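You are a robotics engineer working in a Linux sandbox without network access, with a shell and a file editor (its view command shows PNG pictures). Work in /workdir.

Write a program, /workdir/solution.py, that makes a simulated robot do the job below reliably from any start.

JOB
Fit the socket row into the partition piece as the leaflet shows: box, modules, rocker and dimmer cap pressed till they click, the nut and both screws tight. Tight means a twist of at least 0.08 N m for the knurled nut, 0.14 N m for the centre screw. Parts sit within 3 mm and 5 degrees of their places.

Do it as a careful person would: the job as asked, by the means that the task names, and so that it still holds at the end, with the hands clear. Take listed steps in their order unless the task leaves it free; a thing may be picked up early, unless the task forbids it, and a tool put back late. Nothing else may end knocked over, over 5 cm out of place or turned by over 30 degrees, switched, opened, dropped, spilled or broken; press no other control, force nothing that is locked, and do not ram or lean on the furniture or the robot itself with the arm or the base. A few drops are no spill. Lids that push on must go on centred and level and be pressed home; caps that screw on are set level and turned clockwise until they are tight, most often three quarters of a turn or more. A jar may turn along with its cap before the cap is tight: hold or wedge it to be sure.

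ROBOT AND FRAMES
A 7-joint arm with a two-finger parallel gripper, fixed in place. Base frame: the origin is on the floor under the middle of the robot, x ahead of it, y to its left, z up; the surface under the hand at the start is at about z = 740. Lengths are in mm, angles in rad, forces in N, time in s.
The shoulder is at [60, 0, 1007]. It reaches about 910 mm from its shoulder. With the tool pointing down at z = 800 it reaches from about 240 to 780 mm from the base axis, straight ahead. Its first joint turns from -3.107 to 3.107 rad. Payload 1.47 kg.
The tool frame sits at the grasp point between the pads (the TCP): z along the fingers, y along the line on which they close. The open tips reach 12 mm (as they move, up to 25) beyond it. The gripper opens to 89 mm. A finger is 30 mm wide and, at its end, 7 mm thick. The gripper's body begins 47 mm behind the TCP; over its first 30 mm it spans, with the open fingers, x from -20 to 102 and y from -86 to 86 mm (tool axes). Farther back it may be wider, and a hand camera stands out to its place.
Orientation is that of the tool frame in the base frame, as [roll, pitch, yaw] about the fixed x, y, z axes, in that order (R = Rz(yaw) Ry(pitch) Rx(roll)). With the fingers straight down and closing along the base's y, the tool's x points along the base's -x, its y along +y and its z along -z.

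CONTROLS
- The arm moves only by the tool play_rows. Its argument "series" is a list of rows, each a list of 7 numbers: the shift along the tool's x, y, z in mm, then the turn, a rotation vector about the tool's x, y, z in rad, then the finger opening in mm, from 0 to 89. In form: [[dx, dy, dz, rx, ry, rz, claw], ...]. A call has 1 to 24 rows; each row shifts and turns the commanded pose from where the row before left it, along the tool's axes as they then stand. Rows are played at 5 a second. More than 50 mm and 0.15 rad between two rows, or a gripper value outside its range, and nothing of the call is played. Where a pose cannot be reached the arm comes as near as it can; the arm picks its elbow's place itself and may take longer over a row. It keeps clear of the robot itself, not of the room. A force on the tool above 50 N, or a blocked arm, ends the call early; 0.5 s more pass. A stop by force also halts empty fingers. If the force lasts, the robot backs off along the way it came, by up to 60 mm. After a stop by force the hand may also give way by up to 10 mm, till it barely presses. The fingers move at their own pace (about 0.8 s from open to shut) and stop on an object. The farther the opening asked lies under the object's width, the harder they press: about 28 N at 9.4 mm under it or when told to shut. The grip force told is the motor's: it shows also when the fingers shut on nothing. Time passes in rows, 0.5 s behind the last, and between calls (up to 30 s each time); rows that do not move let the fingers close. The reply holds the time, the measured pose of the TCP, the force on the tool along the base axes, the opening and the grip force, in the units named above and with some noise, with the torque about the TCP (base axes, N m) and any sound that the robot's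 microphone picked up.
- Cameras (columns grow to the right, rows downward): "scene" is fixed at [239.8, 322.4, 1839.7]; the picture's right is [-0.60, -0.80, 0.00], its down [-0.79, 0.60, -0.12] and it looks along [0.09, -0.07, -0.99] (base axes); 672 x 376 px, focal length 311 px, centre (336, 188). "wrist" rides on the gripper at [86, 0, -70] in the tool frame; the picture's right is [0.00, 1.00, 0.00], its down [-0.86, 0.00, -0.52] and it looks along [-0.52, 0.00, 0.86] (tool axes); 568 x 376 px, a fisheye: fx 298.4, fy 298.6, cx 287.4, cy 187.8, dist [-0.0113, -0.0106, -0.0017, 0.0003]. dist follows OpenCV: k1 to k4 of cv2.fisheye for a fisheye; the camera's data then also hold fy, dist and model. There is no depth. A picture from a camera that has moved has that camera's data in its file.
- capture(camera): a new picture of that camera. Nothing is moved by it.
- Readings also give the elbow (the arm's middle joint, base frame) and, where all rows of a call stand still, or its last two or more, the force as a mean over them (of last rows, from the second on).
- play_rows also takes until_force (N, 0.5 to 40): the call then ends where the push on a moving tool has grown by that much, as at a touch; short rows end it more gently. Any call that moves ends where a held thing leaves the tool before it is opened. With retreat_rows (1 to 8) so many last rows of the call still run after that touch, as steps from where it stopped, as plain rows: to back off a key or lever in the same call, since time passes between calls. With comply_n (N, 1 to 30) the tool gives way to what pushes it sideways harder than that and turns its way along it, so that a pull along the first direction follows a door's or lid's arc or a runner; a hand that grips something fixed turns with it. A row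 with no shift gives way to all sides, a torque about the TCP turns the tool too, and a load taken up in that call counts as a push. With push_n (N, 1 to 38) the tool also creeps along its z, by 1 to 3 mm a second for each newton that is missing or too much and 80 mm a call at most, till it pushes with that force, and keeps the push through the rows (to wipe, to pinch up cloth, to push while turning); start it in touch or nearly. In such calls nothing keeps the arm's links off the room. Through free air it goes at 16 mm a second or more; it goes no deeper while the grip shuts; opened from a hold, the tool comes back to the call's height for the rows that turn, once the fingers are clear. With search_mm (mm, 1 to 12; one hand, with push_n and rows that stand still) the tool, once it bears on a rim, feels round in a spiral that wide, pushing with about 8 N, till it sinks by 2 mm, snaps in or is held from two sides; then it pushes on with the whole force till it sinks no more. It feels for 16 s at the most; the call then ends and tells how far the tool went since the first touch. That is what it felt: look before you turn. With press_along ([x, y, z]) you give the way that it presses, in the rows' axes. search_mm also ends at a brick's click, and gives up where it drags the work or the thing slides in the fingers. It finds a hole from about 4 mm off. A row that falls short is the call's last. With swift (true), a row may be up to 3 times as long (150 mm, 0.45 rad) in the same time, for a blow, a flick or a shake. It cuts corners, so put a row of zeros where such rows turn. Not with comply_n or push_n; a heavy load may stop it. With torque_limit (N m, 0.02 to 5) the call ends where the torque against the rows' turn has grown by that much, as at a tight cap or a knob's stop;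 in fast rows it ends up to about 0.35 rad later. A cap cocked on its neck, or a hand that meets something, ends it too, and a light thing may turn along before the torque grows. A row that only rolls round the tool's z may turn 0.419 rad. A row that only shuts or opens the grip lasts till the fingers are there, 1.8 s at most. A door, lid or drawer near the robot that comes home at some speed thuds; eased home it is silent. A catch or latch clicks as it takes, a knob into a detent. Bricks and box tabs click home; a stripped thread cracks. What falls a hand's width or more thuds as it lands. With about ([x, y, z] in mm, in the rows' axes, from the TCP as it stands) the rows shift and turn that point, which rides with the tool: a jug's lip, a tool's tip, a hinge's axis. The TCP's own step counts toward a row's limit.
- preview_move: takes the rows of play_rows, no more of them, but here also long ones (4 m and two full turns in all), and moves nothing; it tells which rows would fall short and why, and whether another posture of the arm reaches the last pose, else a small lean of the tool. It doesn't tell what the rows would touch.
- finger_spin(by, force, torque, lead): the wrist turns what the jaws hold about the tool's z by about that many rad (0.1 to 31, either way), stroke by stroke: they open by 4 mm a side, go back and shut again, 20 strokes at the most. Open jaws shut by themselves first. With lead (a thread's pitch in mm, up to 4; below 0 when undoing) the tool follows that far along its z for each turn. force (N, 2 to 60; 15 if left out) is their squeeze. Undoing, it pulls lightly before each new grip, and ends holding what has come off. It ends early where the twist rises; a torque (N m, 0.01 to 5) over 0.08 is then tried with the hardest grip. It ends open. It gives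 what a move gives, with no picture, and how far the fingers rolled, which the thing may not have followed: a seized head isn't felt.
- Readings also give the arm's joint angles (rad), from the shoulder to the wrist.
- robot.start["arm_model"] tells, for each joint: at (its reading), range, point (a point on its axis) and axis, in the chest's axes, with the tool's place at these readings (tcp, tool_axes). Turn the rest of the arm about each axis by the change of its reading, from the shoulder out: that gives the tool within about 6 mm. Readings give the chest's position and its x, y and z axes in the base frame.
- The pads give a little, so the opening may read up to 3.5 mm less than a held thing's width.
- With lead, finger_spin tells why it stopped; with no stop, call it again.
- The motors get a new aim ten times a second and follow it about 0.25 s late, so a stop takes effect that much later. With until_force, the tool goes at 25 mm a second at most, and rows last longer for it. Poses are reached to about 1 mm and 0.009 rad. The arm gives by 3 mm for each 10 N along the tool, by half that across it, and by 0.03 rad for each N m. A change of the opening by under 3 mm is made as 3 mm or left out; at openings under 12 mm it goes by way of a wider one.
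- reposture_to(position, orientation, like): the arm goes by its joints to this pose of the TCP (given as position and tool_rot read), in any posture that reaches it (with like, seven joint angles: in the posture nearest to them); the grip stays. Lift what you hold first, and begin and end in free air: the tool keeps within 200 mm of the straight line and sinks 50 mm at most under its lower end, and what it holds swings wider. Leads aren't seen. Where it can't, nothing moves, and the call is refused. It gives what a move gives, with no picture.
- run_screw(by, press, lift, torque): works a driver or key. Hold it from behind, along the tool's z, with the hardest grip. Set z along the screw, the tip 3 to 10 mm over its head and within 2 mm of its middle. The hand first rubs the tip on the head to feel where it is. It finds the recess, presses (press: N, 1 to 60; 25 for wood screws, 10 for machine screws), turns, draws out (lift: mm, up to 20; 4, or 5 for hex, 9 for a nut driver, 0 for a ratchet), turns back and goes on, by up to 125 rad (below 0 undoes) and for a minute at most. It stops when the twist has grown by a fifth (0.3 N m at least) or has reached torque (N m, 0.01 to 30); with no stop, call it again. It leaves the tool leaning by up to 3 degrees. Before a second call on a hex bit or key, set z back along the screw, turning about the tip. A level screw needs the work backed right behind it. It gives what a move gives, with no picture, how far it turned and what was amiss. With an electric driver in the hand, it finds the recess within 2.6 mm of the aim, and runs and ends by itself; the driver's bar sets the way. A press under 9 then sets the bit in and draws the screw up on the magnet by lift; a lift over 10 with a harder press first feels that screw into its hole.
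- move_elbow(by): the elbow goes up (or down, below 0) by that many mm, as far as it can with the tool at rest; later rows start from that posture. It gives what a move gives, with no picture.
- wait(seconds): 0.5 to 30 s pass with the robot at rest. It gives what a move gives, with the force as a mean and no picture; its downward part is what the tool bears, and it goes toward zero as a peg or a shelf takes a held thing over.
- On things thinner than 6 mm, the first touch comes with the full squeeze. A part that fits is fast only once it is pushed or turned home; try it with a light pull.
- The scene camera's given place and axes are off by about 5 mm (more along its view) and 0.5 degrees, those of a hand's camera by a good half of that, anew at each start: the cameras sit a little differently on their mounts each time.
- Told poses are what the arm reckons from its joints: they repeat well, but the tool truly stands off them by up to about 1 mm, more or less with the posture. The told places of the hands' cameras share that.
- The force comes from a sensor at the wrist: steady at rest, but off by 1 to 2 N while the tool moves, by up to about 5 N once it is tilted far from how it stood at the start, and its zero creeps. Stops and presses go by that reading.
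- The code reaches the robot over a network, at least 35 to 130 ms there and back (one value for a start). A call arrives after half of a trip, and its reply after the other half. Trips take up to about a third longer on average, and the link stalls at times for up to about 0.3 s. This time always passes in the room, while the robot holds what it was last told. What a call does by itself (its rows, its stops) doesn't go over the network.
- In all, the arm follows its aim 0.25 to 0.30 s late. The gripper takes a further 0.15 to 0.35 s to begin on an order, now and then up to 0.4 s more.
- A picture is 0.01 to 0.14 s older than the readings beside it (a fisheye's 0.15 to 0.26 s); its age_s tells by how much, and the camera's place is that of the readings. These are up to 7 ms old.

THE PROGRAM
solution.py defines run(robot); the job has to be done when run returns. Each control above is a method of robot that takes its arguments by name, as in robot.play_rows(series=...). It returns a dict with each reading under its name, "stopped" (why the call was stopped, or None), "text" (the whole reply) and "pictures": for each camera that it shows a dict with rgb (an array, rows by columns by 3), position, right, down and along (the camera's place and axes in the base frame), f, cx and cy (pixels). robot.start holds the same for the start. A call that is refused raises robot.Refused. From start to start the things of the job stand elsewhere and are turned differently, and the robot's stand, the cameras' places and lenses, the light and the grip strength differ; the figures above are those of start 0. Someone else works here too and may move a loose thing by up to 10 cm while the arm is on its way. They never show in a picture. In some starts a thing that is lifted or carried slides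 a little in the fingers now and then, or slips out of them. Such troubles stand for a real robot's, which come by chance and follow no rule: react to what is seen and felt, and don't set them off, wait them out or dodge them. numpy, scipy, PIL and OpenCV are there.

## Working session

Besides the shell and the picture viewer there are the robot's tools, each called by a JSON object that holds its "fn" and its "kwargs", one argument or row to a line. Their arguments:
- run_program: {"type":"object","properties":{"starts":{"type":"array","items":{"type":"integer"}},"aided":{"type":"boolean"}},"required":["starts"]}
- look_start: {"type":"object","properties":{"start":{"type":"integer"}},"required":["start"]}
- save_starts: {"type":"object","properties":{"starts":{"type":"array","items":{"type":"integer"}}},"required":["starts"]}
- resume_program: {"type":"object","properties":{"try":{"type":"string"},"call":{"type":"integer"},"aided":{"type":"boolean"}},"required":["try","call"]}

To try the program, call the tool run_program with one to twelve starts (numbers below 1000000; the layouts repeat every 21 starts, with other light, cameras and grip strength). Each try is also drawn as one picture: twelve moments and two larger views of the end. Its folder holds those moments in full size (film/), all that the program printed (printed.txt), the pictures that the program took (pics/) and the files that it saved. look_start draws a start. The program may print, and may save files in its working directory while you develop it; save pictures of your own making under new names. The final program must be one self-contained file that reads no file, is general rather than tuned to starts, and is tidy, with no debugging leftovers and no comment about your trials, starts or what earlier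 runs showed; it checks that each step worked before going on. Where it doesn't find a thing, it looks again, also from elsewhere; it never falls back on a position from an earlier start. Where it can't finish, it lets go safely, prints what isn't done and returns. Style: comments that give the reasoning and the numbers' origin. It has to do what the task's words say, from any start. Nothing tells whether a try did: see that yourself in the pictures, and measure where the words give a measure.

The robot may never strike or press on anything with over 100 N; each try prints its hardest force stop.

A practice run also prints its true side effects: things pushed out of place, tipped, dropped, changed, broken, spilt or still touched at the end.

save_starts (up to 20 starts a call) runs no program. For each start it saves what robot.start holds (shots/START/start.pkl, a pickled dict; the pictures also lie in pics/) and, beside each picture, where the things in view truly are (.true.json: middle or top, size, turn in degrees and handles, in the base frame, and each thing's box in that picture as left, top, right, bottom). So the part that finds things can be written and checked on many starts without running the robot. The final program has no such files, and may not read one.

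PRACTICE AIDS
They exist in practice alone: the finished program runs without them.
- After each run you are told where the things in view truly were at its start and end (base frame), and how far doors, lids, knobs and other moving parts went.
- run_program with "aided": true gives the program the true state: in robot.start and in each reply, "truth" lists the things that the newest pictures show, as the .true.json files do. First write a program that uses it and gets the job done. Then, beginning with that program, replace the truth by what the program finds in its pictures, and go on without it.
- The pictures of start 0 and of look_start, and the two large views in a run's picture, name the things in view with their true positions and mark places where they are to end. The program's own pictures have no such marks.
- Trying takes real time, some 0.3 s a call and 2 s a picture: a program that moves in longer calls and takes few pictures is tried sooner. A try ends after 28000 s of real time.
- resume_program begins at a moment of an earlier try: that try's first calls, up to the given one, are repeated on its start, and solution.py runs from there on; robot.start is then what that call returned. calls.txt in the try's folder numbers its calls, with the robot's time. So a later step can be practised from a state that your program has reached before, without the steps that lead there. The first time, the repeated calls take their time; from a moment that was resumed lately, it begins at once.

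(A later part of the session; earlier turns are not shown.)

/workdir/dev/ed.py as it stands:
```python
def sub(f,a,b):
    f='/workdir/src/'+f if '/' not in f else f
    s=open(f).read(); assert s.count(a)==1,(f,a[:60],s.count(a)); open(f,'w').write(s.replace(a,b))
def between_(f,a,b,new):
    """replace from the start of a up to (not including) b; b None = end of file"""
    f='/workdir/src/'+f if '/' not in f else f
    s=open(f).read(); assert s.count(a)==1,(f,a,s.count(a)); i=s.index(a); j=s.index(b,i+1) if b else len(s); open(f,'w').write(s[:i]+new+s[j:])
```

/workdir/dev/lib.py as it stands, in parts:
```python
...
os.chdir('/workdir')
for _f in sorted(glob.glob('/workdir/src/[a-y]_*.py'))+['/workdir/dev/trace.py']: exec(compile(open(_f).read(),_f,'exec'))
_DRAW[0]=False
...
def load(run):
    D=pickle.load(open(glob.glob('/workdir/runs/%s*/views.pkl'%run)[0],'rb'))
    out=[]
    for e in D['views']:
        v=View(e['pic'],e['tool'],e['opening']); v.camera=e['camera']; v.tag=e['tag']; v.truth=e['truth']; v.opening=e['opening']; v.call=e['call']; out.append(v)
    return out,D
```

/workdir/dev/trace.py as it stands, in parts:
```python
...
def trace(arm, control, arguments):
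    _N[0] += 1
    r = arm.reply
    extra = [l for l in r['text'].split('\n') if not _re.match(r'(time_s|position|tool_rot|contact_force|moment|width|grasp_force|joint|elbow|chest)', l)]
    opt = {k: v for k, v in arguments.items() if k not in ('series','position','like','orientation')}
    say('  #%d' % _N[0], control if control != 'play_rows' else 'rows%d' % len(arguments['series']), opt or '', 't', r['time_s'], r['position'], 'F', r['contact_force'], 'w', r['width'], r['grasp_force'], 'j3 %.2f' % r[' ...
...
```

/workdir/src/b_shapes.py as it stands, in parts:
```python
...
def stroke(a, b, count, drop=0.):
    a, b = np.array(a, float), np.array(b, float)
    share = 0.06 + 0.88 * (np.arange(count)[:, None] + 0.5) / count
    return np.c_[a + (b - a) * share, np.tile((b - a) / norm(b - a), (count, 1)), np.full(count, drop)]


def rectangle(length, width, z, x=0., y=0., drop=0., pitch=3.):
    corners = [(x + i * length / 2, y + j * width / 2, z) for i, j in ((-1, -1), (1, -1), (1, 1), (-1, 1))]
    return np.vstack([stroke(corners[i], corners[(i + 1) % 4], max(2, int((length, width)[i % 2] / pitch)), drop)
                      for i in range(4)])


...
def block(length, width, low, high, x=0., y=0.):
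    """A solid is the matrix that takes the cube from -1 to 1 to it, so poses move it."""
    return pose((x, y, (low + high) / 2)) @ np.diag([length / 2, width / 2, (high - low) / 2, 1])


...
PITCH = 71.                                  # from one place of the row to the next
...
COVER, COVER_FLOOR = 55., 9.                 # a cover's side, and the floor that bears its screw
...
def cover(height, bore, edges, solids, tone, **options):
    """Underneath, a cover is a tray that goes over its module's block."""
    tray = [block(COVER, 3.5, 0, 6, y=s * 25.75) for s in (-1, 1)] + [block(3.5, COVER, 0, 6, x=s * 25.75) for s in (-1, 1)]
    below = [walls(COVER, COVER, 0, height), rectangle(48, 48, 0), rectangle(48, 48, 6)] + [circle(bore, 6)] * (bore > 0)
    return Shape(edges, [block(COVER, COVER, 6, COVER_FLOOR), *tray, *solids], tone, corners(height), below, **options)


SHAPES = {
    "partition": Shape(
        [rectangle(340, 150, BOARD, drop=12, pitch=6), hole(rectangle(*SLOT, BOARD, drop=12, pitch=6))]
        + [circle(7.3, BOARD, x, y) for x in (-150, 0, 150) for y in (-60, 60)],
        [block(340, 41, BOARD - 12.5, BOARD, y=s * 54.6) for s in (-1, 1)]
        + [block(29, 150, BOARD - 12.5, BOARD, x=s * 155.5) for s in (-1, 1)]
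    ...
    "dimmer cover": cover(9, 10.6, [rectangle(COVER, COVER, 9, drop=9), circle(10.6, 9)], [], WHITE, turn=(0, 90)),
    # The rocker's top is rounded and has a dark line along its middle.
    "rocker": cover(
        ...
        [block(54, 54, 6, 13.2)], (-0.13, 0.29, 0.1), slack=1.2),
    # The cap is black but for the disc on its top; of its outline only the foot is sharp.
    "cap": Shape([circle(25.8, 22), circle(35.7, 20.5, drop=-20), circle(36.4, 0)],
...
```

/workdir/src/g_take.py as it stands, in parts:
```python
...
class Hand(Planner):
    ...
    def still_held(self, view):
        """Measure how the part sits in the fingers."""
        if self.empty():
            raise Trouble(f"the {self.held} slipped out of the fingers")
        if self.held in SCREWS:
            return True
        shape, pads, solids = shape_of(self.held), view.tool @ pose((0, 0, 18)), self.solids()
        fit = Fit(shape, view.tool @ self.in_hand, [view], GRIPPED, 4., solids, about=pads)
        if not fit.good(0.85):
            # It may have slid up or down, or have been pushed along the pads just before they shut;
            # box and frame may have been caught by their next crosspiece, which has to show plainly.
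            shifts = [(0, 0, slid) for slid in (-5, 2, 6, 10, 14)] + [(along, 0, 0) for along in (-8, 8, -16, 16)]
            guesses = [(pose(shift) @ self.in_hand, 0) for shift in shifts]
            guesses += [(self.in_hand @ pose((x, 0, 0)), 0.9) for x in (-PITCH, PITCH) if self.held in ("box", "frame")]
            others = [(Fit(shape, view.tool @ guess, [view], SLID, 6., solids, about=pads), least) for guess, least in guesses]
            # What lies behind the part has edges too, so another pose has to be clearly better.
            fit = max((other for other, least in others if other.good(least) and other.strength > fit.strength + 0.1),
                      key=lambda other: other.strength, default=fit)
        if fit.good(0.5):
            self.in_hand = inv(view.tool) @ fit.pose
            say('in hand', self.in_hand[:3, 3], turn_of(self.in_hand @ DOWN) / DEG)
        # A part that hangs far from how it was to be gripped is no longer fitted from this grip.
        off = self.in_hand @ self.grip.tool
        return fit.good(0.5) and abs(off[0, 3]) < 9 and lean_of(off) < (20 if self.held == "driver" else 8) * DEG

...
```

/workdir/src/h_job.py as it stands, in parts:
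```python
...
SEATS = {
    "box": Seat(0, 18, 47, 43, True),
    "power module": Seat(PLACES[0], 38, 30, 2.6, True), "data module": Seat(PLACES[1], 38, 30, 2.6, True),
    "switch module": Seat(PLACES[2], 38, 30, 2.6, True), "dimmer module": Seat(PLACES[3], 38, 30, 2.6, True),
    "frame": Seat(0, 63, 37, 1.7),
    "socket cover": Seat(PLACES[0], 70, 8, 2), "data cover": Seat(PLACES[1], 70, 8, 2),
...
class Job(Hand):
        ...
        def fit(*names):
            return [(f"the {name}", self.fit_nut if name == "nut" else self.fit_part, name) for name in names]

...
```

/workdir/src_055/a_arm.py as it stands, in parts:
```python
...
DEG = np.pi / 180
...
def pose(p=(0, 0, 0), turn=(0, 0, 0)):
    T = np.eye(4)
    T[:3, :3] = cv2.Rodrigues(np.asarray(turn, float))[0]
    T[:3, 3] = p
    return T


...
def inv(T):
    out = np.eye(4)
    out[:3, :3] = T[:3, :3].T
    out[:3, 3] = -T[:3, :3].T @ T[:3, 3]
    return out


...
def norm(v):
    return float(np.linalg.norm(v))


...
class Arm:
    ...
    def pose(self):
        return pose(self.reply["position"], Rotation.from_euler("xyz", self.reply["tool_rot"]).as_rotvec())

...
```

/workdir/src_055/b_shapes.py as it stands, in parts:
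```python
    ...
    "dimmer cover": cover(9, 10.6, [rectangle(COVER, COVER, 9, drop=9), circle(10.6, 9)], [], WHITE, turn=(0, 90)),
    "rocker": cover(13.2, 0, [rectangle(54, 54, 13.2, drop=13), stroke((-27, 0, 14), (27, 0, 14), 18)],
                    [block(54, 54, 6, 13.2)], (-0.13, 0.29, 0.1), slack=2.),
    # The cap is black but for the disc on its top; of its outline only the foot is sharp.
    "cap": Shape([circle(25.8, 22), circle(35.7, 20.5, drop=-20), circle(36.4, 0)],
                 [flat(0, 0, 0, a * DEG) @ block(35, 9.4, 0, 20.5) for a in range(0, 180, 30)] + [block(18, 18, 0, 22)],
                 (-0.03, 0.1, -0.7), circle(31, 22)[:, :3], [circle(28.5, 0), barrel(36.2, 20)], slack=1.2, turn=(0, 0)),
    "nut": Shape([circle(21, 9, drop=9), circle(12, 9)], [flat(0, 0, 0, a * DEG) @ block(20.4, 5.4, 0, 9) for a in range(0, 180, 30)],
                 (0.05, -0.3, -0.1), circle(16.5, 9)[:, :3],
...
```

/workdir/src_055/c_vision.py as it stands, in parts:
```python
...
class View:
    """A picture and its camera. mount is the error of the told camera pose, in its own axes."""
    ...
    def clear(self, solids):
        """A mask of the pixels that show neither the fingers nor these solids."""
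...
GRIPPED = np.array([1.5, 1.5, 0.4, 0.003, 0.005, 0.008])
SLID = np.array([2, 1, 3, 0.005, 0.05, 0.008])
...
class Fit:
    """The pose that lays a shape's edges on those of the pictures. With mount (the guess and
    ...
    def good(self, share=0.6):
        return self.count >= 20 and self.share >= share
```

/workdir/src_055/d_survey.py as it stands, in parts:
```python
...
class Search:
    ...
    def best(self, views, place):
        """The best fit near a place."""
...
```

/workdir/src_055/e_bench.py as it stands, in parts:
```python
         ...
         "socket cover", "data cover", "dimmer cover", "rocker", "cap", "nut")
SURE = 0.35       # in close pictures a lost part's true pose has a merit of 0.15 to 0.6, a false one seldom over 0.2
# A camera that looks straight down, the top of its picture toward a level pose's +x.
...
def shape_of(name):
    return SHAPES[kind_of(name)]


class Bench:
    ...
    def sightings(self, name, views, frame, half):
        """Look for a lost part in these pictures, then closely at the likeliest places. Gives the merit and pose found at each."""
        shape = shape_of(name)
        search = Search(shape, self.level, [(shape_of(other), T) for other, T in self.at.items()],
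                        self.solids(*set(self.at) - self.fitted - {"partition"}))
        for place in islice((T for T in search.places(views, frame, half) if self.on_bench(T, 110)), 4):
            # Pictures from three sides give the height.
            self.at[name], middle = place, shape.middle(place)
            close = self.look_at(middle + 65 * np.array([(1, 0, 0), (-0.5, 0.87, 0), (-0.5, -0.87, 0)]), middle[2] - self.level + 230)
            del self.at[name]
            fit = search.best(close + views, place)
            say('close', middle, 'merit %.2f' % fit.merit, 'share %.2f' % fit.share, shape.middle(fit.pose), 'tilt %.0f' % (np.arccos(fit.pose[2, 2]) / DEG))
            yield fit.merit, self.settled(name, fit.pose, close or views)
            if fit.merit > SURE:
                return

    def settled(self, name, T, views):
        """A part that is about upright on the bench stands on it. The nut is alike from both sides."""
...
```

View /workdir/v/a.png

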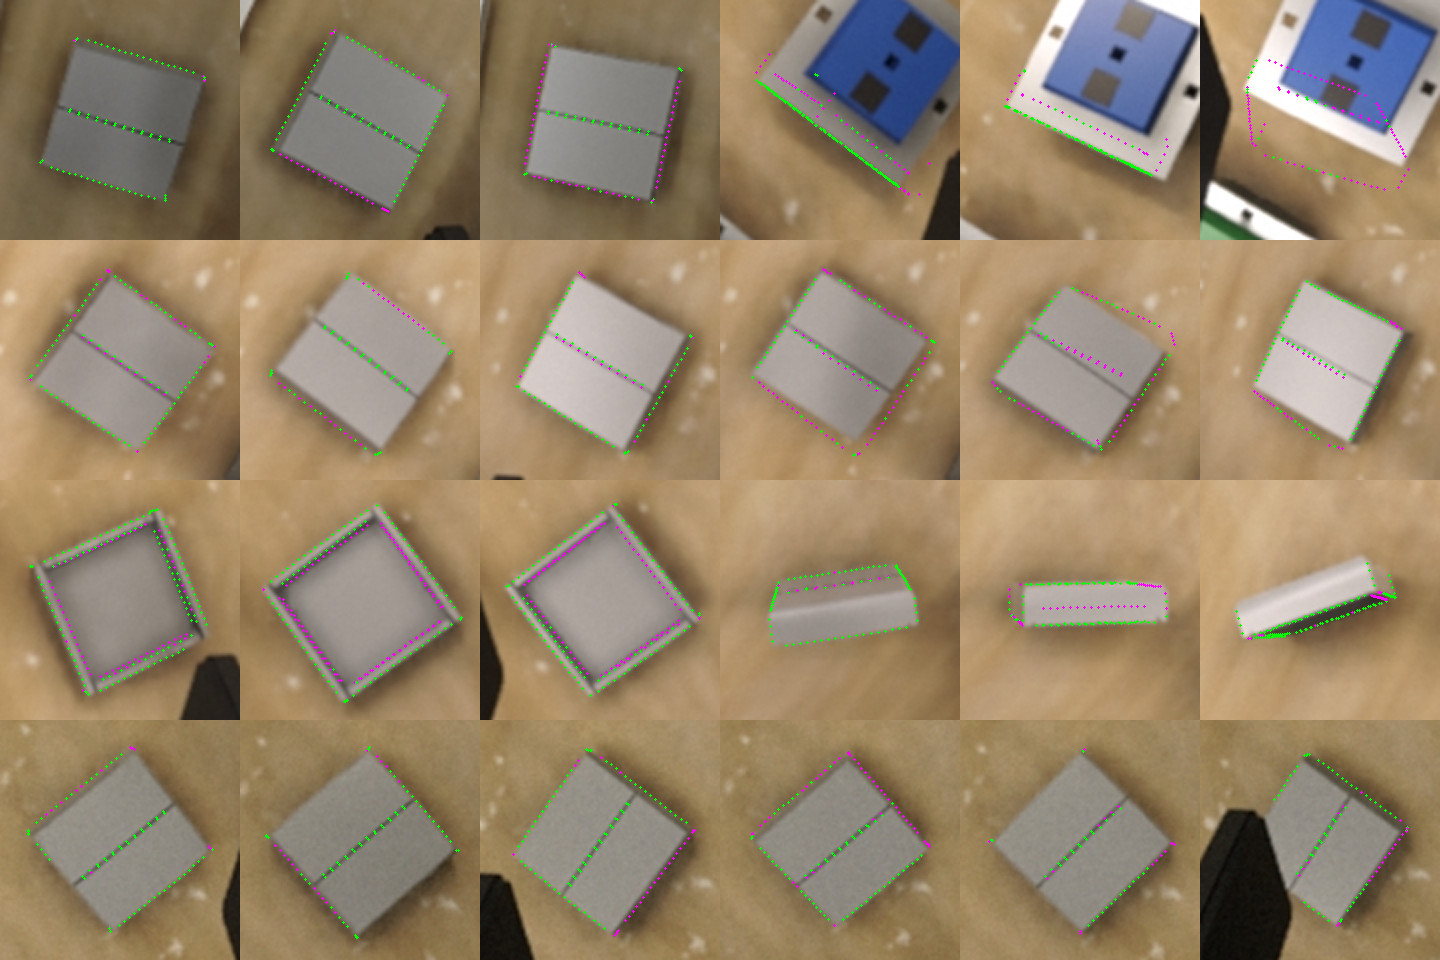

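```bash
cd /workdir && cat > /tmp/e1.py <<'EOF'
import sys; sys.path.insert(0,'/workdir/dev')
from ed import *
between_('b_shapes.py',"    # The rocker's top is rounded","    # The cap is black",'''    "rocker": cover(13.2, 0, [rectangle(54, 54, 13.2, drop=13), stroke((-27, 0, 14), (27, 0, 14), 18)],
                    [block(54, 54, 6, 13.2)], (-0.13, 0.29, 0.1), slack=2.),
    # From close by its rounded top shows no edge but the outline, and the dark line on it shows two.
    "held rocker": cover(13.2, 0, [rectangle(54, 54, 13.2, drop=-13), rectangle(COVER, COVER, 0)]
                         + [stroke((-26, y, 14), (26, y, 14), 12) for y in (-0.55, 0.55)],
                         [block(54, 54, 6, 13.2)], None, slack=1.2),
''')
sub('g_take.py','''        shape, pads, solids = shape_of(self.held), view.tool @ pose((0, 0, 18)), self.solids()
''','''        shape = SHAPES["held rocker" if self.held == "rocker" else self.held]
        pads, solids = view.tool @ pose((0, 0, 18)), self.solids()
''')
sub('e_bench.py','''            yield fit.merit, self.settled(name, fit.pose, close or views)
            if fit.merit > SURE:
''','''            # Of a true pose over 0.85 of the edges are met, of a false one in clutter under 0.77.
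            merit = fit.merit + fit.share - 0.85
            yield merit, self.settled(name, fit.pose, close or views)
            if merit > SURE:
''')
sub('e_bench.py','''SURE = 0.35       # in close pictures a lost part's true pose has a merit of 0.15 to 0.6, a false one seldom over 0.2''','''SURE = 0.35       # in close pictures a lost part's true pose has a merit of 0.2 to 0.7, a false one under 0.2''')
EOF
python3 /tmp/e1.py; cat > dev/ih3.py <<'EOF'
# replay still_held on recorded pictures
exec(open('/workdir/dev/lib.py').read())
import re,types
def mk(e):
    v=View(e['pic'],e['tool'],e['opening']); v.camera=e['camera']; return v
_log=[]
def say(*a): pass
def trace_fit(fit,*a): _log.append(fit)
for run in sys.argv[1:]:
    D=pickle.load(open(glob.glob('/workdir/runs/%s*/views.pkl'%run)[0],'rb'))['views']
    W=pickle.load(open(glob.glob('/workdir/runs/%s*/state_the_box.pkl'%run)[0],'rb'))[0]['at']['partition']
    L=open(glob.glob('/workdir/runs/%s*/trace.txt'%run)[0],errors='ignore').read().split('\n')
    at={'partition':W}; n=0
    for i,l in enumerate(L):
        m=re.match(r'== saved the (.*) at call',l)
        if m and m.group(1) in SEATS: at[m.group(1)]=W@SEATS[m.group(1)].pose
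        m=re.match(r'  #\d+ capture (\d+) (.*)',l)
        if m and m.group(2) in SHAPES and m.group(2)!='screw':
            name=m.group(2); f=re.match(r"   fit \d+ \['(.*)'\] \[(.*?)\] \[(.*?)\] share (\S+)",L[i+1])
            if not(f and f.group(1)==name): continue
            v=mk(D[int(m.group(1))]); g=inv(v.tool)@pose(np.array(f.group(2).split(),float),np.array(f.group(3).split(),float)*DEG)
            j=i+1
            while L[j].startswith('   fit'): j+=1
            old=np.array(L[j].split('[')[1].split(']')[0].split(),float) if L[j].startswith('in hand') else None
            h=Hand.__new__(Hand); h.at=at; h.held=name; h.in_hand=g; h.empty=lambda:False; h.grip=types.SimpleNamespace(tool=inv(g)); _log.clear()
            h.still_held(v); best=min(_log,key=lambda f:norm((inv(v.tool)@f.pose-h.in_hand)[:3,3])); n+=1
            d=h.in_hand[:3,3]-(old if old is not None else g[:3,3])
            if norm(d)>(1 if name!='rocker' else 2.8) or best.share<0.68: print(run,m.group(1),name,'old share',f.group(4),old,'new',h.in_hand[:3,3],'first %.2f %.2f best %.2f %.2f n %d'%(_log[0].share,_log[0].strength,best.share,best.strength,best.count),flush=True)
    print(run,n); del D
EOF
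export OMP_NUM_THREADS=1; timeout 570 python3 dev/ih3.py 055_start{83,79,80,81,82,84,85,86,87,88,89,90} > /tmp/o1 2>&1 & timeout 570 python3 dev/ih3.py 053_start{67,68,69,70,71,72,73,74,75,76,77,78} > /tmp/o2 2>&1; wait; cat /tmp/o1 /tmp/o2
```

```text
055_start83 110 rocker old share 0.77 [-9.14  0.19 29.89] new [-0.06 -0.24 28.7 ] first 0.99 0.73 best 0.99 0.73 n 69
055_start83 113 rocker old share 0.77 [-8.88  0.18 30.68] new [-0.64 -0.24 30.01] first 0.98 0.78 best 0.98 0.78 n 50
055_start83 114 rocker old share 0.87 [-7.82  0.18 30.74] new [-0.7  -0.25 30.42] first 0.64 0.48 best 0.97 0.71 n 68
055_start83 115 rocker old share 0.54 [ 7.59  0.15 31.95] new [-0.6  -0.27 29.84] first 0.51 0.34 best 0.99 0.70 n 69
055_start83 138 rocker old share 0.69 [-10.     0.15  29.27] new [ 0.29 -0.23 28.84] first 0.88 0.71 best 0.88 0.71 n 69
055_start83 139 rocker old share 0.53 [-1.13  0.22 29.33] new [-11.15  -0.31  28.99] first 0.70 0.40 best 0.70 0.40 n 71
055_start83 144 rocker old share 0.69 [-9.26  0.14 29.24] new [-0.41 -0.28 29.11] first 0.96 0.77 best 0.96 0.77 n 50
055_start83 145 rocker old share 0.56 [ 0.14  0.24 27.38] new [-9.68 -0.34 28.5 ] first 0.82 0.48 best 0.82 0.48 n 71
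055_start83 146 rocker old share 0.73 [-7.8   0.06 31.22] new [ 3.3  -0.27 29.17] first 0.96 0.75 best 0.96 0.75 n 69
055_start83 147 rocker old share 0.79 [-5.88  0.03 35.08] new [-0.96 -0.41 32.76] first 0.65 0.49 best 0.99 0.73 n 69
055_start83 57
055_start79 78 rocker old share 0.41 [-0.25 -0.9  19.88] new [-3.25  0.62 22.74] first 0.53 0.38 best 0.96 0.67 n 69
055_start79 79 rocker old share 0.77 [-1.02 -0.58 20.38] new [-3.2   0.2  22.67] first 0.75 0.47 best 0.96 0.59 n 97
055_start79 46
055_start80 48
055_start81 96 nut old share 0.69 [-0.33 -0.01 26.62] new [ 0.58  0.14 25.75] first 0.75 0.54 best 0.75 0.54 n 32
055_start81 47
055_start82 58 dimmer module old share 0.66 [ 0.25 -0.02 32.02] new [ 0.24 -0.02 32.02] first 0.66 0.39 best 0.66 0.39 n 115
055_start82 48
055_start84 45
055_start85 41 dimmer module old share 0.22 [ 0.16  0.27 38.41] new [ 1.52 -0.22 37.56] first 0.24 0.17 best 0.69 0.50 n 118
055_start85 42 dimmer module old share 0.66 [ 0.16  0.12 38.41] new [ 0.14  0.08 38.42] first 0.66 0.47 best 0.66 0.47 n 119
055_start85 49
055_start86 44
055_start87 43 dimmer module old share 0.65 [ 0.06  0.26 32.57] new [-0.01  0.24 32.6 ] first 0.64 0.41 best 0.64 0.41 n 117
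055_start87 89 rocker old share 0.80 [-1.16  0.3  31.62] new [ 1.78  0.37 28.61] first 0.99 0.74 best 0.99 0.74 n 67
055_start87 50
055_start88 43 data module old share 0.65 [-8.39  0.22 35.17] new [-8.28  0.22 35.12] first 0.66 0.46 best 0.66 0.46 n 176
055_start88 54 dimmer module old share 0.28 [ 3.18  0.24 34.41] new [ 1.25 -0.2  35.58] first 0.26 0.20 best 0.78 0.50 n 115
055_start88 52
055_start89 53
055_start90 37 rocker old share 0.82 [-0.81 -0.5  24.46] new [ 0.24  0.05 28.25] first 0.97 0.71 best 0.97 0.71 n 68
055_start90 56 switch module old share 0.68 [-0.49  0.01 32.77] new [-0.57 -0.   32.77] first 0.68 0.49 best 0.68 0.49 n 143
055_start90 45
053_start67 47 frame old share 0.36 [ 7.62  0.29 25.39] new [ 7.61  0.3  25.39] first 0.34 0.24 best 0.63 0.46 n 411
053_start67 48 frame old share 0.62 [ 7.64  0.32 25.36] new [ 7.63  0.31 25.36] first 0.62 0.47 best 0.62 0.47 n 412
053_start67 50 frame old share 0.83 [-71.28  -0.2   16.37] new [-0.24  0.32 16.56] first 0.83 0.62 best 0.83 0.62 n 264
053_start67 50
053_start68 126 cap old share 0.34 [-3.08  0.04 25.96] new [ 0.45  0.1  23.74] first 0.34 0.19 best 1.00 0.77 n 66
053_start68 127 cap old share 0.85 [ 0.55  0.07 23.67] new [-2.74  0.11 25.78] first 0.86 0.65 best 0.86 0.65 n 66
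053_start68 56
053_start69 45
053_start70 46
053_start71 86 driver old share 0.86 [127.91   0.03 156.41] new [126.32   0.15 158.63] first 1.00 0.70 best 1.00 0.70 n 88
053_start71 117 rocker old share 0.70 [ 7.58  0.69 16.1 ] new [ 5.29  0.57 13.15] first 0.65 0.54 best 0.65 0.54 n 180
053_start71 47
053_start72 48
053_start73 40 dimmer module old share 0.67 [ 0.79 -0.25 31.72] new [ 0.79 -0.27 31.68] first 0.68 0.52 best 0.68 0.52 n 117
053_start73 44
053_start74 77 driver old share 0.53 [125.48   3.72 154.37] new [137.34   6.8  141.06] first 0.59 0.41 best 1.00 0.70 n 88
053_start74 136 rocker old share 0.36 None new [ 0.48 -1.36 22.85] first 0.35 0.21 best 0.35 0.21 n 81
053_start74 137 rocker old share 0.40 None new [ 0.72 -1.24 23.06] first 0.32 0.18 best 0.32 0.18 n 81
053_start74 138 rocker old share 0.41 [ 2.31 -0.98 24.64] new [ 0.45 -1.37 22.98] first 0.30 0.17 best 0.30 0.17 n 81
053_start74 56
053_start75 87 rocker old share 0.69 [-4.25 -0.78 30.42] new [-4.19 -0.85 30.39] first 0.54 0.36 best 0.54 0.36 n 81
053_start75 46
053_start76 64 switch module old share 0.69 [ 0.2   0.03 32.76] new [ 0.05  0.16 32.87] first 0.68 0.45 best 0.68 0.45 n 143
053_start76 46
053_start77 33 switch module old share 0.73 [-1.03 -0.02 33.75] new [-0.09  0.18 33.16] first 0.73 0.51 best 0.73 0.51 n 143
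053_start77 85 dimmer cover old share 0.80 [ 0.03 -0.14 25.06] new [-0.6  -0.21 24.05] first 0.84 0.50 best 0.98 0.61 n 43
053_start77 89 nut old share 0.71 [ 0.27  0.29 25.55] new [ 0.32  0.28 25.52] first 0.68 0.48 best 0.68 0.48 n 31
053_start77 45
053_start78 84 rocker old share 0.98 [-1.82 -0.35 24.21] new [ 1.09  0.14 22.39] first 0.78 0.61 best 0.99 0.78 n 68
053_start78 52
```

```bash
cd /workdir && grep -a -A14 "capture 50 frame" runs/053_start67/trace.txt | cut -c1-120; for f in runs/05[35]*/trace.txt; do grep -a -A13 -E "capture [0-9]+ (frame|box)" $f | grep -a "^   fit" | awk '{a[NR]=$0} END{}' ; done; python3 - <<'EOF'
import re,glob
for f in sorted(glob.glob('/workdir/runs/055*/trace.txt')):
    L=open(f,errors='ignore').read().split('\n')
    for i,l in enumerate(L):
        m=re.match(r'  #\d+ capture (\d+) (frame|box)',l)
        if m:
            j=i+1; r=[]
            while L[j].startswith('   fit') and m.group(2) in L[j]:
                q=re.search(r'share (\S+) n (\d+) str (\S+)',L[j]); r.append((q.group(1),q.group(3))); j+=1
            if len(r)>5: print(f[14:25],m.group(1),m.group(2),r[0],r[-2:])
EOF
```

```text
  #298 capture 50 frame
   fit 114 ['frame'] [446.52 151.23 828.74] [  0.01   0.05 -45.52] share 0.83 n 264 str 0.62
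   fit 115 ['frame'] [446.52 151.23 828.74] [ -0.01   0.06 -45.52] share 0.84 n 264 str 0.62
   fit 116 ['frame'] [449.31 149.97 826.32] [ -0.05  -1.02 -45.85] share 0.45 n 276 str 0.32
   fit 117 ['frame'] [446.12 150.41 819.99] [  0.48   1.64 -44.67] share 0.21 n 299 str 0.14
   fit 118 ['frame'] [446.81 153.13 813.48] [ -0.28  -0.34 -45.03] share 0.18 n 310 str 0.12
   fit 119 ['frame'] [440.46 157.42 828.67] [  0.05   0.01 -45.51] share 0.57 n 275 str 0.41
   fit 120 ['frame'] [452.93 144.7  828.68] [  0.07  -0.06 -45.53] share 0.60 n 270 str 0.44
   fit 121 ['frame'] [435.96 161.97 828.74] [  0.04   0.05 -45.5 ] share 0.62 n 272 str 0.44
   fit 122 ['frame'] [457.23 140.33 828.75] [ -0.02   0.09 -45.53] share 0.55 n 277 str 0.40
   fit 123 ['frame'] [396.74 201.91 828.86] [  0.06   0.1  -45.5 ] share 0.93 n 225 str 0.68
in hand [-71.28  -0.2   16.37] [-0.01 -0.17  0.41]
  #299 rows5  t 482.4 [512.3, 87.0, 845.4] F [-0.2, 0.5, 0.1] w 80.8 27.6 j3 -0.26 
  #300 reposture_to  t 483.5 [512.2, 87.2, 845.7] F [-0.1, 0.6, 0.3] w 80.8 27.9 j3 -0.09 
  #301 rows1  t 484.3 [512.1, 87.4, 845.5] F [-0.2, 0.6, 0.4] w 80.8 27.7 j3 -0.09 
055_start79 45 frame ('0.42', '0.27') [('0.60', '0.47'), ('0.72', '0.55')]
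055_start81 51 frame ('0.73', '0.53') [('0.65', '0.51'), ('0.68', '0.56')]
055_start81 55 frame ('0.82', '0.71') [('0.81', '0.69'), ('0.81', '0.68')]
055_start82 29 box ('0.42', '0.30') [('0.47', '0.33'), ('0.42', '0.30')]
055_start82 30 box ('0.33', '0.24') [('0.24', '0.16'), ('0.53', '0.38')]
055_start82 62 frame ('0.82', '0.64') [('0.61', '0.46'), ('0.69', '0.53')]
055_start82 63 frame ('0.77', '0.62') [('0.61', '0.47'), ('0.67', '0.53')]
055_start83 69 frame ('0.81', '0.66') [('0.61', '0.50'), ('0.71', '0.56')]
055_start83 70 frame ('0.83', '0.67') [('0.61', '0.50'), ('0.71', '0.57')]
055_start84 20 box ('0.85', '0.61') [('0.63', '0.46'), ('0.61', '0.41')]
055_start85 45 frame ('0.78', '0.65') [('0.60', '0.49'), ('0.71', '0.58')]
055_start85 46 frame ('0.74', '0.63') [('0.59', '0.48'), ('0.66', '0.54')]
055_start85 50 frame ('0.83', '0.68') [('0.82', '0.66'), ('0.83', '0.68')]
055_start88 33 box ('0.37', '0.27') [('0.47', '0.34'), ('0.36', '0.25')]
055_start88 35 box ('0.84', '0.60') [('0.67', '0.48'), ('0.61', '0.46')]
055_start88 104 frame ('0.78', '0.60') [('0.62', '0.46'), ('0.69', '0.53')]
055_start88 105 frame ('0.75', '0.58') [('0.62', '0.48'), ('0.64', '0.49')]
055_start88 108 frame ('0.85', '0.58') [('0.86', '0.58'), ('0.86', '0.58')]
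055_start88 109 frame ('0.77', '0.62') [('0.74', '0.60'), ('0.78', '0.62')]
055_start89 45 frame ('0.84', '0.73') [('0.66', '0.56'), ('0.75', '0.64')]
055_start89 46 frame ('0.82', '0.73') [('0.69', '0.58'), ('0.75', '0.64')]
055_start90 65 frame ('0.79', '0.63') [('0.62', '0.47'), ('0.65', '0.51')]
055_start90 69 frame ('0.84', '0.69') [('0.83', '0.67'), ('0.83', '0.68')]
```

```bash
cd /workdir && python3 - <<'EOF'
import pickle
D=pickle.load(open('runs/053_start67/views.pkl','rb'))['views']
for i in range(46,56): print(i,D[i]['tag'],[t['centre'] for t in D[i]['truth'] if 'frame' in t['name']], D[i]['tool'][:3,3].round(0))
EOF
grep -a -n -E "^(grip|in hand|set down|TROUBLE)|capture" runs/053_start67/trace.txt | sed -n '/grip frame/,/socket cover/p' | head -40 | cut -c1-140
```

```text
46 None [[308.0, 486.0, 746.0]] [308. 487. 855.]
47 frame [[251.0, 443.0, 836.0]] [308. 485. 855.]
48 frame [[397.0, 202.0, 836.0]] [442. 146. 855.]
49 None [[398.0, 202.0, 746.0]] [448. 151. 846.]
50 frame [[397.0, 202.0, 836.0]] [447. 151. 845.]
51 frame [[462.0, 137.0, 836.0]] [512.  87. 846.]
52 None [[463.0, 138.0, 746.0]] [462. 138. 846.]
53 frame [[462.0, 137.0, 836.0]] [462. 137. 846.]
54 frame [[499.0, 343.0, 891.0]] [499. 343. 902.]
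55 frame [[499.0, 343.0, 809.0]] [499. 342. 819.]
457:grip frame heading 90.0 lean 0.10311687888587757 opening 40.0 tool [-0.    0.   25.64] 24 False cost 10.0
461:  #271 capture 46 None
469:  #278 capture 47 frame
481:in hand [ 7.62  0.29 25.39] [ 0.13  0.05 90.23]
485:  #282 capture 48 frame
497:in hand [ 7.64  0.32 25.36] [ 0.05  0.07 90.21]
500:set down 0.3301474986951689 roll 0.0 lean 0.07735725636049694
504:grip frame heading 0.0 lean 0.0 opening 89 tool [ 0.    0.   16.53] 81 True cost 0.0
508:  #291 capture 49 None
516:  #298 capture 50 frame
527:in hand [-71.28  -0.2   16.37] [-0.01 -0.17  0.41]
531:  #302 capture 51 frame
533:in hand [-71.28  -0.21  16.36] [-0.03 -0.17  0.42]
536:set down 0.1293458563917511 roll 0.0 lean 0.1725205684207303
540:grip frame heading 0.0 lean 0.0 opening 89 tool [ 0.    0.   16.53] 81 True cost 0.0
544:  #311 capture 52 None
552:  #318 capture 53 frame
554:in hand [-0.22  0.32 16.95] [-0.08 -0.03 -0.05]
558:  #322 capture 54 frame
560:in hand [-0.23  0.36 16.97] [-0.1  -0.1  -0.11]
566:  #326 capture 55 frame
568:in hand [-0.22  0.39 16.95] [-0.1  -0.05 -0.08]
573:  #331 capture 56 None
577:grip socket cover heading 90.0 lean 0.02217808614466075 opening 71.0 tool [-0.    0.   22.67] 55.0 True cost 0.0
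```

```bash
cd /workdir && cat > /tmp/e1.py <<'EOF'
import sys; sys.path.insert(0,'/workdir/dev')
from ed import *
between_('g_take.py','        shape = SHAPES["held rocker"','        if fit.good(0.5):','''        shape = SHAPES["held rocker" if self.held == "rocker" else self.held]

        def fitted(guess, spread, reach):
            return Fit(shape, guess, [view], spread, reach, self.solids(), about=view.tool @ pose((0, 0, 18)))

        def better(others, margin):
            other = max(others, key=lambda other: other.strength)
            return other if other.strength > fit.strength + margin else fit

        fit = fitted(view.tool @ self.in_hand, GRIPPED, 4.)
        if not fit.good(0.85):
            # It may have slid up or down, or have been pushed along the pads just before they shut.
            # What lies behind it has edges too, so another pose has to be clearly better.
            shifts = [(0, 0, slid) for slid in (-5, 2, 6, 10, 14)] + [(along, 0, 0) for along in range(-16, 17, 4)]
            fit = better([fitted(view.tool @ pose(shift) @ self.in_hand, SLID, 6.) for shift in shifts], 0.1)
        if self.held in ("box", "frame"):
            # They may have been caught by their next crosspiece, which only their ends tell.
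            fit = better([fitted(fit.pose @ pose((x, 0, 0)), GRIPPED, 4.) for x in (-PITCH, PITCH)], 0.04)
''')
EOF
python3 /tmp/e1.py; sed -n '/def still_held/,/def empty/p' src/g_take.py; export OMP_NUM_THREADS=1; timeout 570 python3 dev/ih3.py 055_start{83,79,80,81,82,84,85,86,87,88,89,90} > /tmp/o1 2>&1 & timeout 570 python3 dev/ih3.py 053_start{67,68,69,70,71,72,73,74,75,76,77,78} > /tmp/o2 2>&1; wait; cat /tmp/o1 /tmp/o2 | grep -v -E "^05._start.. [0-9]+$"
```

```text
    def still_held(self, view):
        """Measure how the part sits in the fingers."""
        if self.empty():
            raise Trouble(f"the {self.held} slipped out of the fingers")
        if self.held in SCREWS:
            return True
        shape = SHAPES["held rocker" if self.held == "rocker" else self.held]

        def fitted(guess, spread, reach):
            return Fit(shape, guess, [view], spread, reach, self.solids(), about=view.tool @ pose((0, 0, 18)))

        def better(others, margin):
            other = max(others, key=lambda other: other.strength)
            return other if other.strength > fit.strength + margin else fit

        fit = fitted(view.tool @ self.in_hand, GRIPPED, 4.)
        if not fit.good(0.85):
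            # It may have slid up or down, or have been pushed along the pads just before they shut.
            # What lies behind it has edges too, so another pose has to be clearly better.
            shifts = [(0, 0, slid) for slid in (-5, 2, 6, 10, 14)] + [(along, 0, 0) for along in range(-16, 17, 4)]
            fit = better([fitted(view.tool @ pose(shift) @ self.in_hand, SLID, 6.) for shift in shifts], 0.1)
        if self.held in ("box", "frame"):
            # They may have been caught by their next crosspiece, which only their ends tell.
            fit = better([fitted(fit.pose @ pose((x, 0, 0)), GRIPPED, 4.) for x in (-PITCH, PITCH)], 0.04)
        if fit.good(0.5):
            self.in_hand = inv(view.tool) @ fit.pose
            say('in hand', self.in_hand[:3, 3], turn_of(self.in_hand @ DOWN) / DEG)
        # A part that hangs far from how it was to be gripped is no longer fitted from this grip.
        off = self.in_hand @ self.grip.tool
        return fit.good(0.5) and abs(off[0, 3]) < 9 and lean_of(off) < (20 if self.held == "driver" else 8) * DEG

    def empty(self):
055_start83 110 rocker old share 0.77 [-9.14  0.19 29.89] new [-0.06 -0.24 28.7 ] first 0.99 0.73 best 0.99 0.73 n 69
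055_start83 113 rocker old share 0.77 [-8.88  0.18 30.68] new [-0.64 -0.24 30.01] first 0.98 0.78 best 0.98 0.78 n 50
055_start83 114 rocker old share 0.87 [-7.82  0.18 30.74] new [-0.7  -0.25 30.42] first 0.64 0.48 best 0.97 0.71 n 68
055_start83 115 rocker old share 0.54 [ 7.59  0.15 31.95] new [-0.6  -0.27 29.84] first 0.51 0.34 best 0.99 0.70 n 69
055_start83 138 rocker old share 0.69 [-10.     0.15  29.27] new [ 0.29 -0.23 28.84] first 0.88 0.71 best 0.88 0.71 n 69
055_start83 144 rocker old share 0.69 [-9.26  0.14 29.24] new [-0.41 -0.28 29.11] first 0.96 0.77 best 0.96 0.77 n 50
055_start83 146 rocker old share 0.73 [-7.8   0.06 31.22] new [ 3.3  -0.27 29.17] first 0.96 0.75 best 0.96 0.75 n 69
055_start83 147 rocker old share 0.79 [-5.88  0.03 35.08] new [-0.96 -0.41 32.76] first 0.65 0.49 best 0.99 0.73 n 69
055_start83 423 rocker old share 0.82 [ 0.27  0.2  28.47] new [-1.67  0.16 30.49] first 0.74 0.54 best 0.93 0.65 n 67
055_start79 78 rocker old share 0.41 [-0.25 -0.9  19.88] new [-3.25  0.62 22.74] first 0.53 0.38 best 0.96 0.67 n 69
055_start79 79 rocker old share 0.77 [-1.02 -0.58 20.38] new [-3.2   0.2  22.67] first 0.75 0.47 best 0.96 0.59 n 97
055_start79 110 dimmer cover old share 0.80 [-0.24  0.3  25.23] new [-0.72  0.27 23.88] first 0.84 0.54 best 0.98 0.70 n 44
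055_start81 96 nut old share 0.69 [-0.33 -0.01 26.62] new [ 0.58  0.14 25.75] first 0.75 0.54 best 0.75 0.54 n 32
055_start82 58 dimmer module old share 0.66 [ 0.25 -0.02 32.02] new [ 0.24 -0.02 32.02] first 0.66 0.39 best 0.66 0.39 n 115
055_start82 108 dimmer cover old share 0.71 [ 0.38 -0.01 22.85] new [ 4.69  0.02 21.52] first 0.73 0.54 best 0.85 0.66 n 59
055_start85 41 dimmer module old share 0.22 [ 0.16  0.27 38.41] new [ 1.52 -0.22 37.56] first 0.24 0.17 best 0.69 0.50 n 118
055_start85 42 dimmer module old share 0.66 [ 0.16  0.12 38.41] new [ 0.14  0.08 38.42] first 0.66 0.47 best 0.66 0.47 n 119
055_start87 43 dimmer module old share 0.65 [ 0.06  0.26 32.57] new [-0.01  0.24 32.6 ] first 0.64 0.41 best 0.64 0.41 n 117
055_start87 89 rocker old share 0.80 [-1.16  0.3  31.62] new [ 1.78  0.37 28.61] first 0.99 0.74 best 0.99 0.74 n 67
055_start88 43 data module old share 0.65 [-8.39  0.22 35.17] new [-8.28  0.22 35.12] first 0.66 0.46 best 0.66 0.46 n 176
055_start88 153 dimmer cover old share 0.62 [ 1.98  0.26 25.96] new [ 0.49  0.2  25.63] first 0.69 0.48 best 0.96 0.63 n 45
055_start90 37 rocker old share 0.82 [-0.81 -0.5  24.46] new [ 0.24  0.05 28.25] first 0.97 0.71 best 0.97 0.71 n 68
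055_start90 56 switch module old share 0.68 [-0.49  0.01 32.77] new [-0.57 -0.   32.77] first 0.68 0.49 best 0.68 0.49 n 143
053_start67 47 frame old share 0.36 [ 7.62  0.29 25.39] new [  7.9  -70.7   25.29] first 0.34 0.24 best 0.85 0.65 n 327
053_start67 48 frame old share 0.62 [ 7.64  0.32 25.36] new [  7.87 -70.69  25.38] first 0.62 0.47 best 0.90 0.70 n 327
053_start67 51 frame old share 0.93 [-71.28  -0.21  16.36] new [-142.57   -0.66   16.39] first 0.93 0.68 best 1.00 0.74 n 101
053_start68 126 cap old share 0.34 [-3.08  0.04 25.96] new [ 0.45  0.1  23.74] first 0.34 0.19 best 1.00 0.77 n 66
053_start68 127 cap old share 0.85 [ 0.55  0.07 23.67] new [-2.74  0.11 25.78] first 0.86 0.65 best 0.86 0.65 n 66
053_start71 86 driver old share 0.86 [127.91   0.03 156.41] new [126.32   0.15 158.63] first 1.00 0.70 best 1.00 0.70 n 88
053_start71 117 rocker old share 0.70 [ 7.58  0.69 16.1 ] new [ 5.29  0.57 13.15] first 0.65 0.54 best 0.65 0.54 n 180
053_start73 40 dimmer module old share 0.67 [ 0.79 -0.25 31.72] new [ 0.79 -0.27 31.68] first 0.68 0.52 best 0.68 0.52 n 117
053_start74 77 driver old share 0.53 [125.48   3.72 154.37] new [137.13   6.8  141.23] first 0.59 0.41 best 1.00 0.70 n 88
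053_start74 136 rocker old share 0.36 None new [ 0.48 -1.36 22.85] first 0.35 0.21 best 0.37 0.24 n 81
053_start74 137 rocker old share 0.40 None new [ 4.69 -1.12 23.97] first 0.32 0.18 best 0.54 0.33 n 82
053_start74 138 rocker old share 0.41 [ 2.31 -0.98 24.64] new [ 2.65 -1.68 25.37] first 0.30 0.17 best 0.57 0.37 n 82
053_start75 87 rocker old share 0.69 [-4.25 -0.78 30.42] new [-4.19 -0.85 30.39] first 0.54 0.36 best 0.54 0.36 n 81
053_start75 91 rocker old share 0.97 [-1.39  0.37 24.3 ] new [ 1.72 -0.03 22.3 ] first 0.75 0.59 best 1.00 0.79 n 66
053_start76 64 switch module old share 0.69 [ 0.2   0.03 32.76] new [ 0.05  0.16 32.87] first 0.68 0.45 best 0.68 0.45 n 143
053_start76 103 rocker old share 0.90 [-2.37 -0.45 24.75] new [ 1.36  0.04 22.38] first 0.66 0.48 best 1.00 0.72 n 67
053_start77 33 switch module old share 0.73 [-1.03 -0.02 33.75] new [-0.09  0.18 33.16] first 0.73 0.51 best 0.73 0.51 n 143
053_start77 85 dimmer cover old share 0.80 [ 0.03 -0.14 25.06] new [-0.73 -0.2  24.18] first 0.84 0.50 best 0.98 0.61 n 43
053_start77 89 nut old share 0.71 [ 0.27  0.29 25.55] new [ 0.32  0.28 25.52] first 0.68 0.48 best 0.68 0.48 n 31
053_start78 84 rocker old share 0.98 [-1.82 -0.35 24.21] new [ 1.09  0.14 22.39] first 0.78 0.61 best 0.99 0.78 n 68
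```

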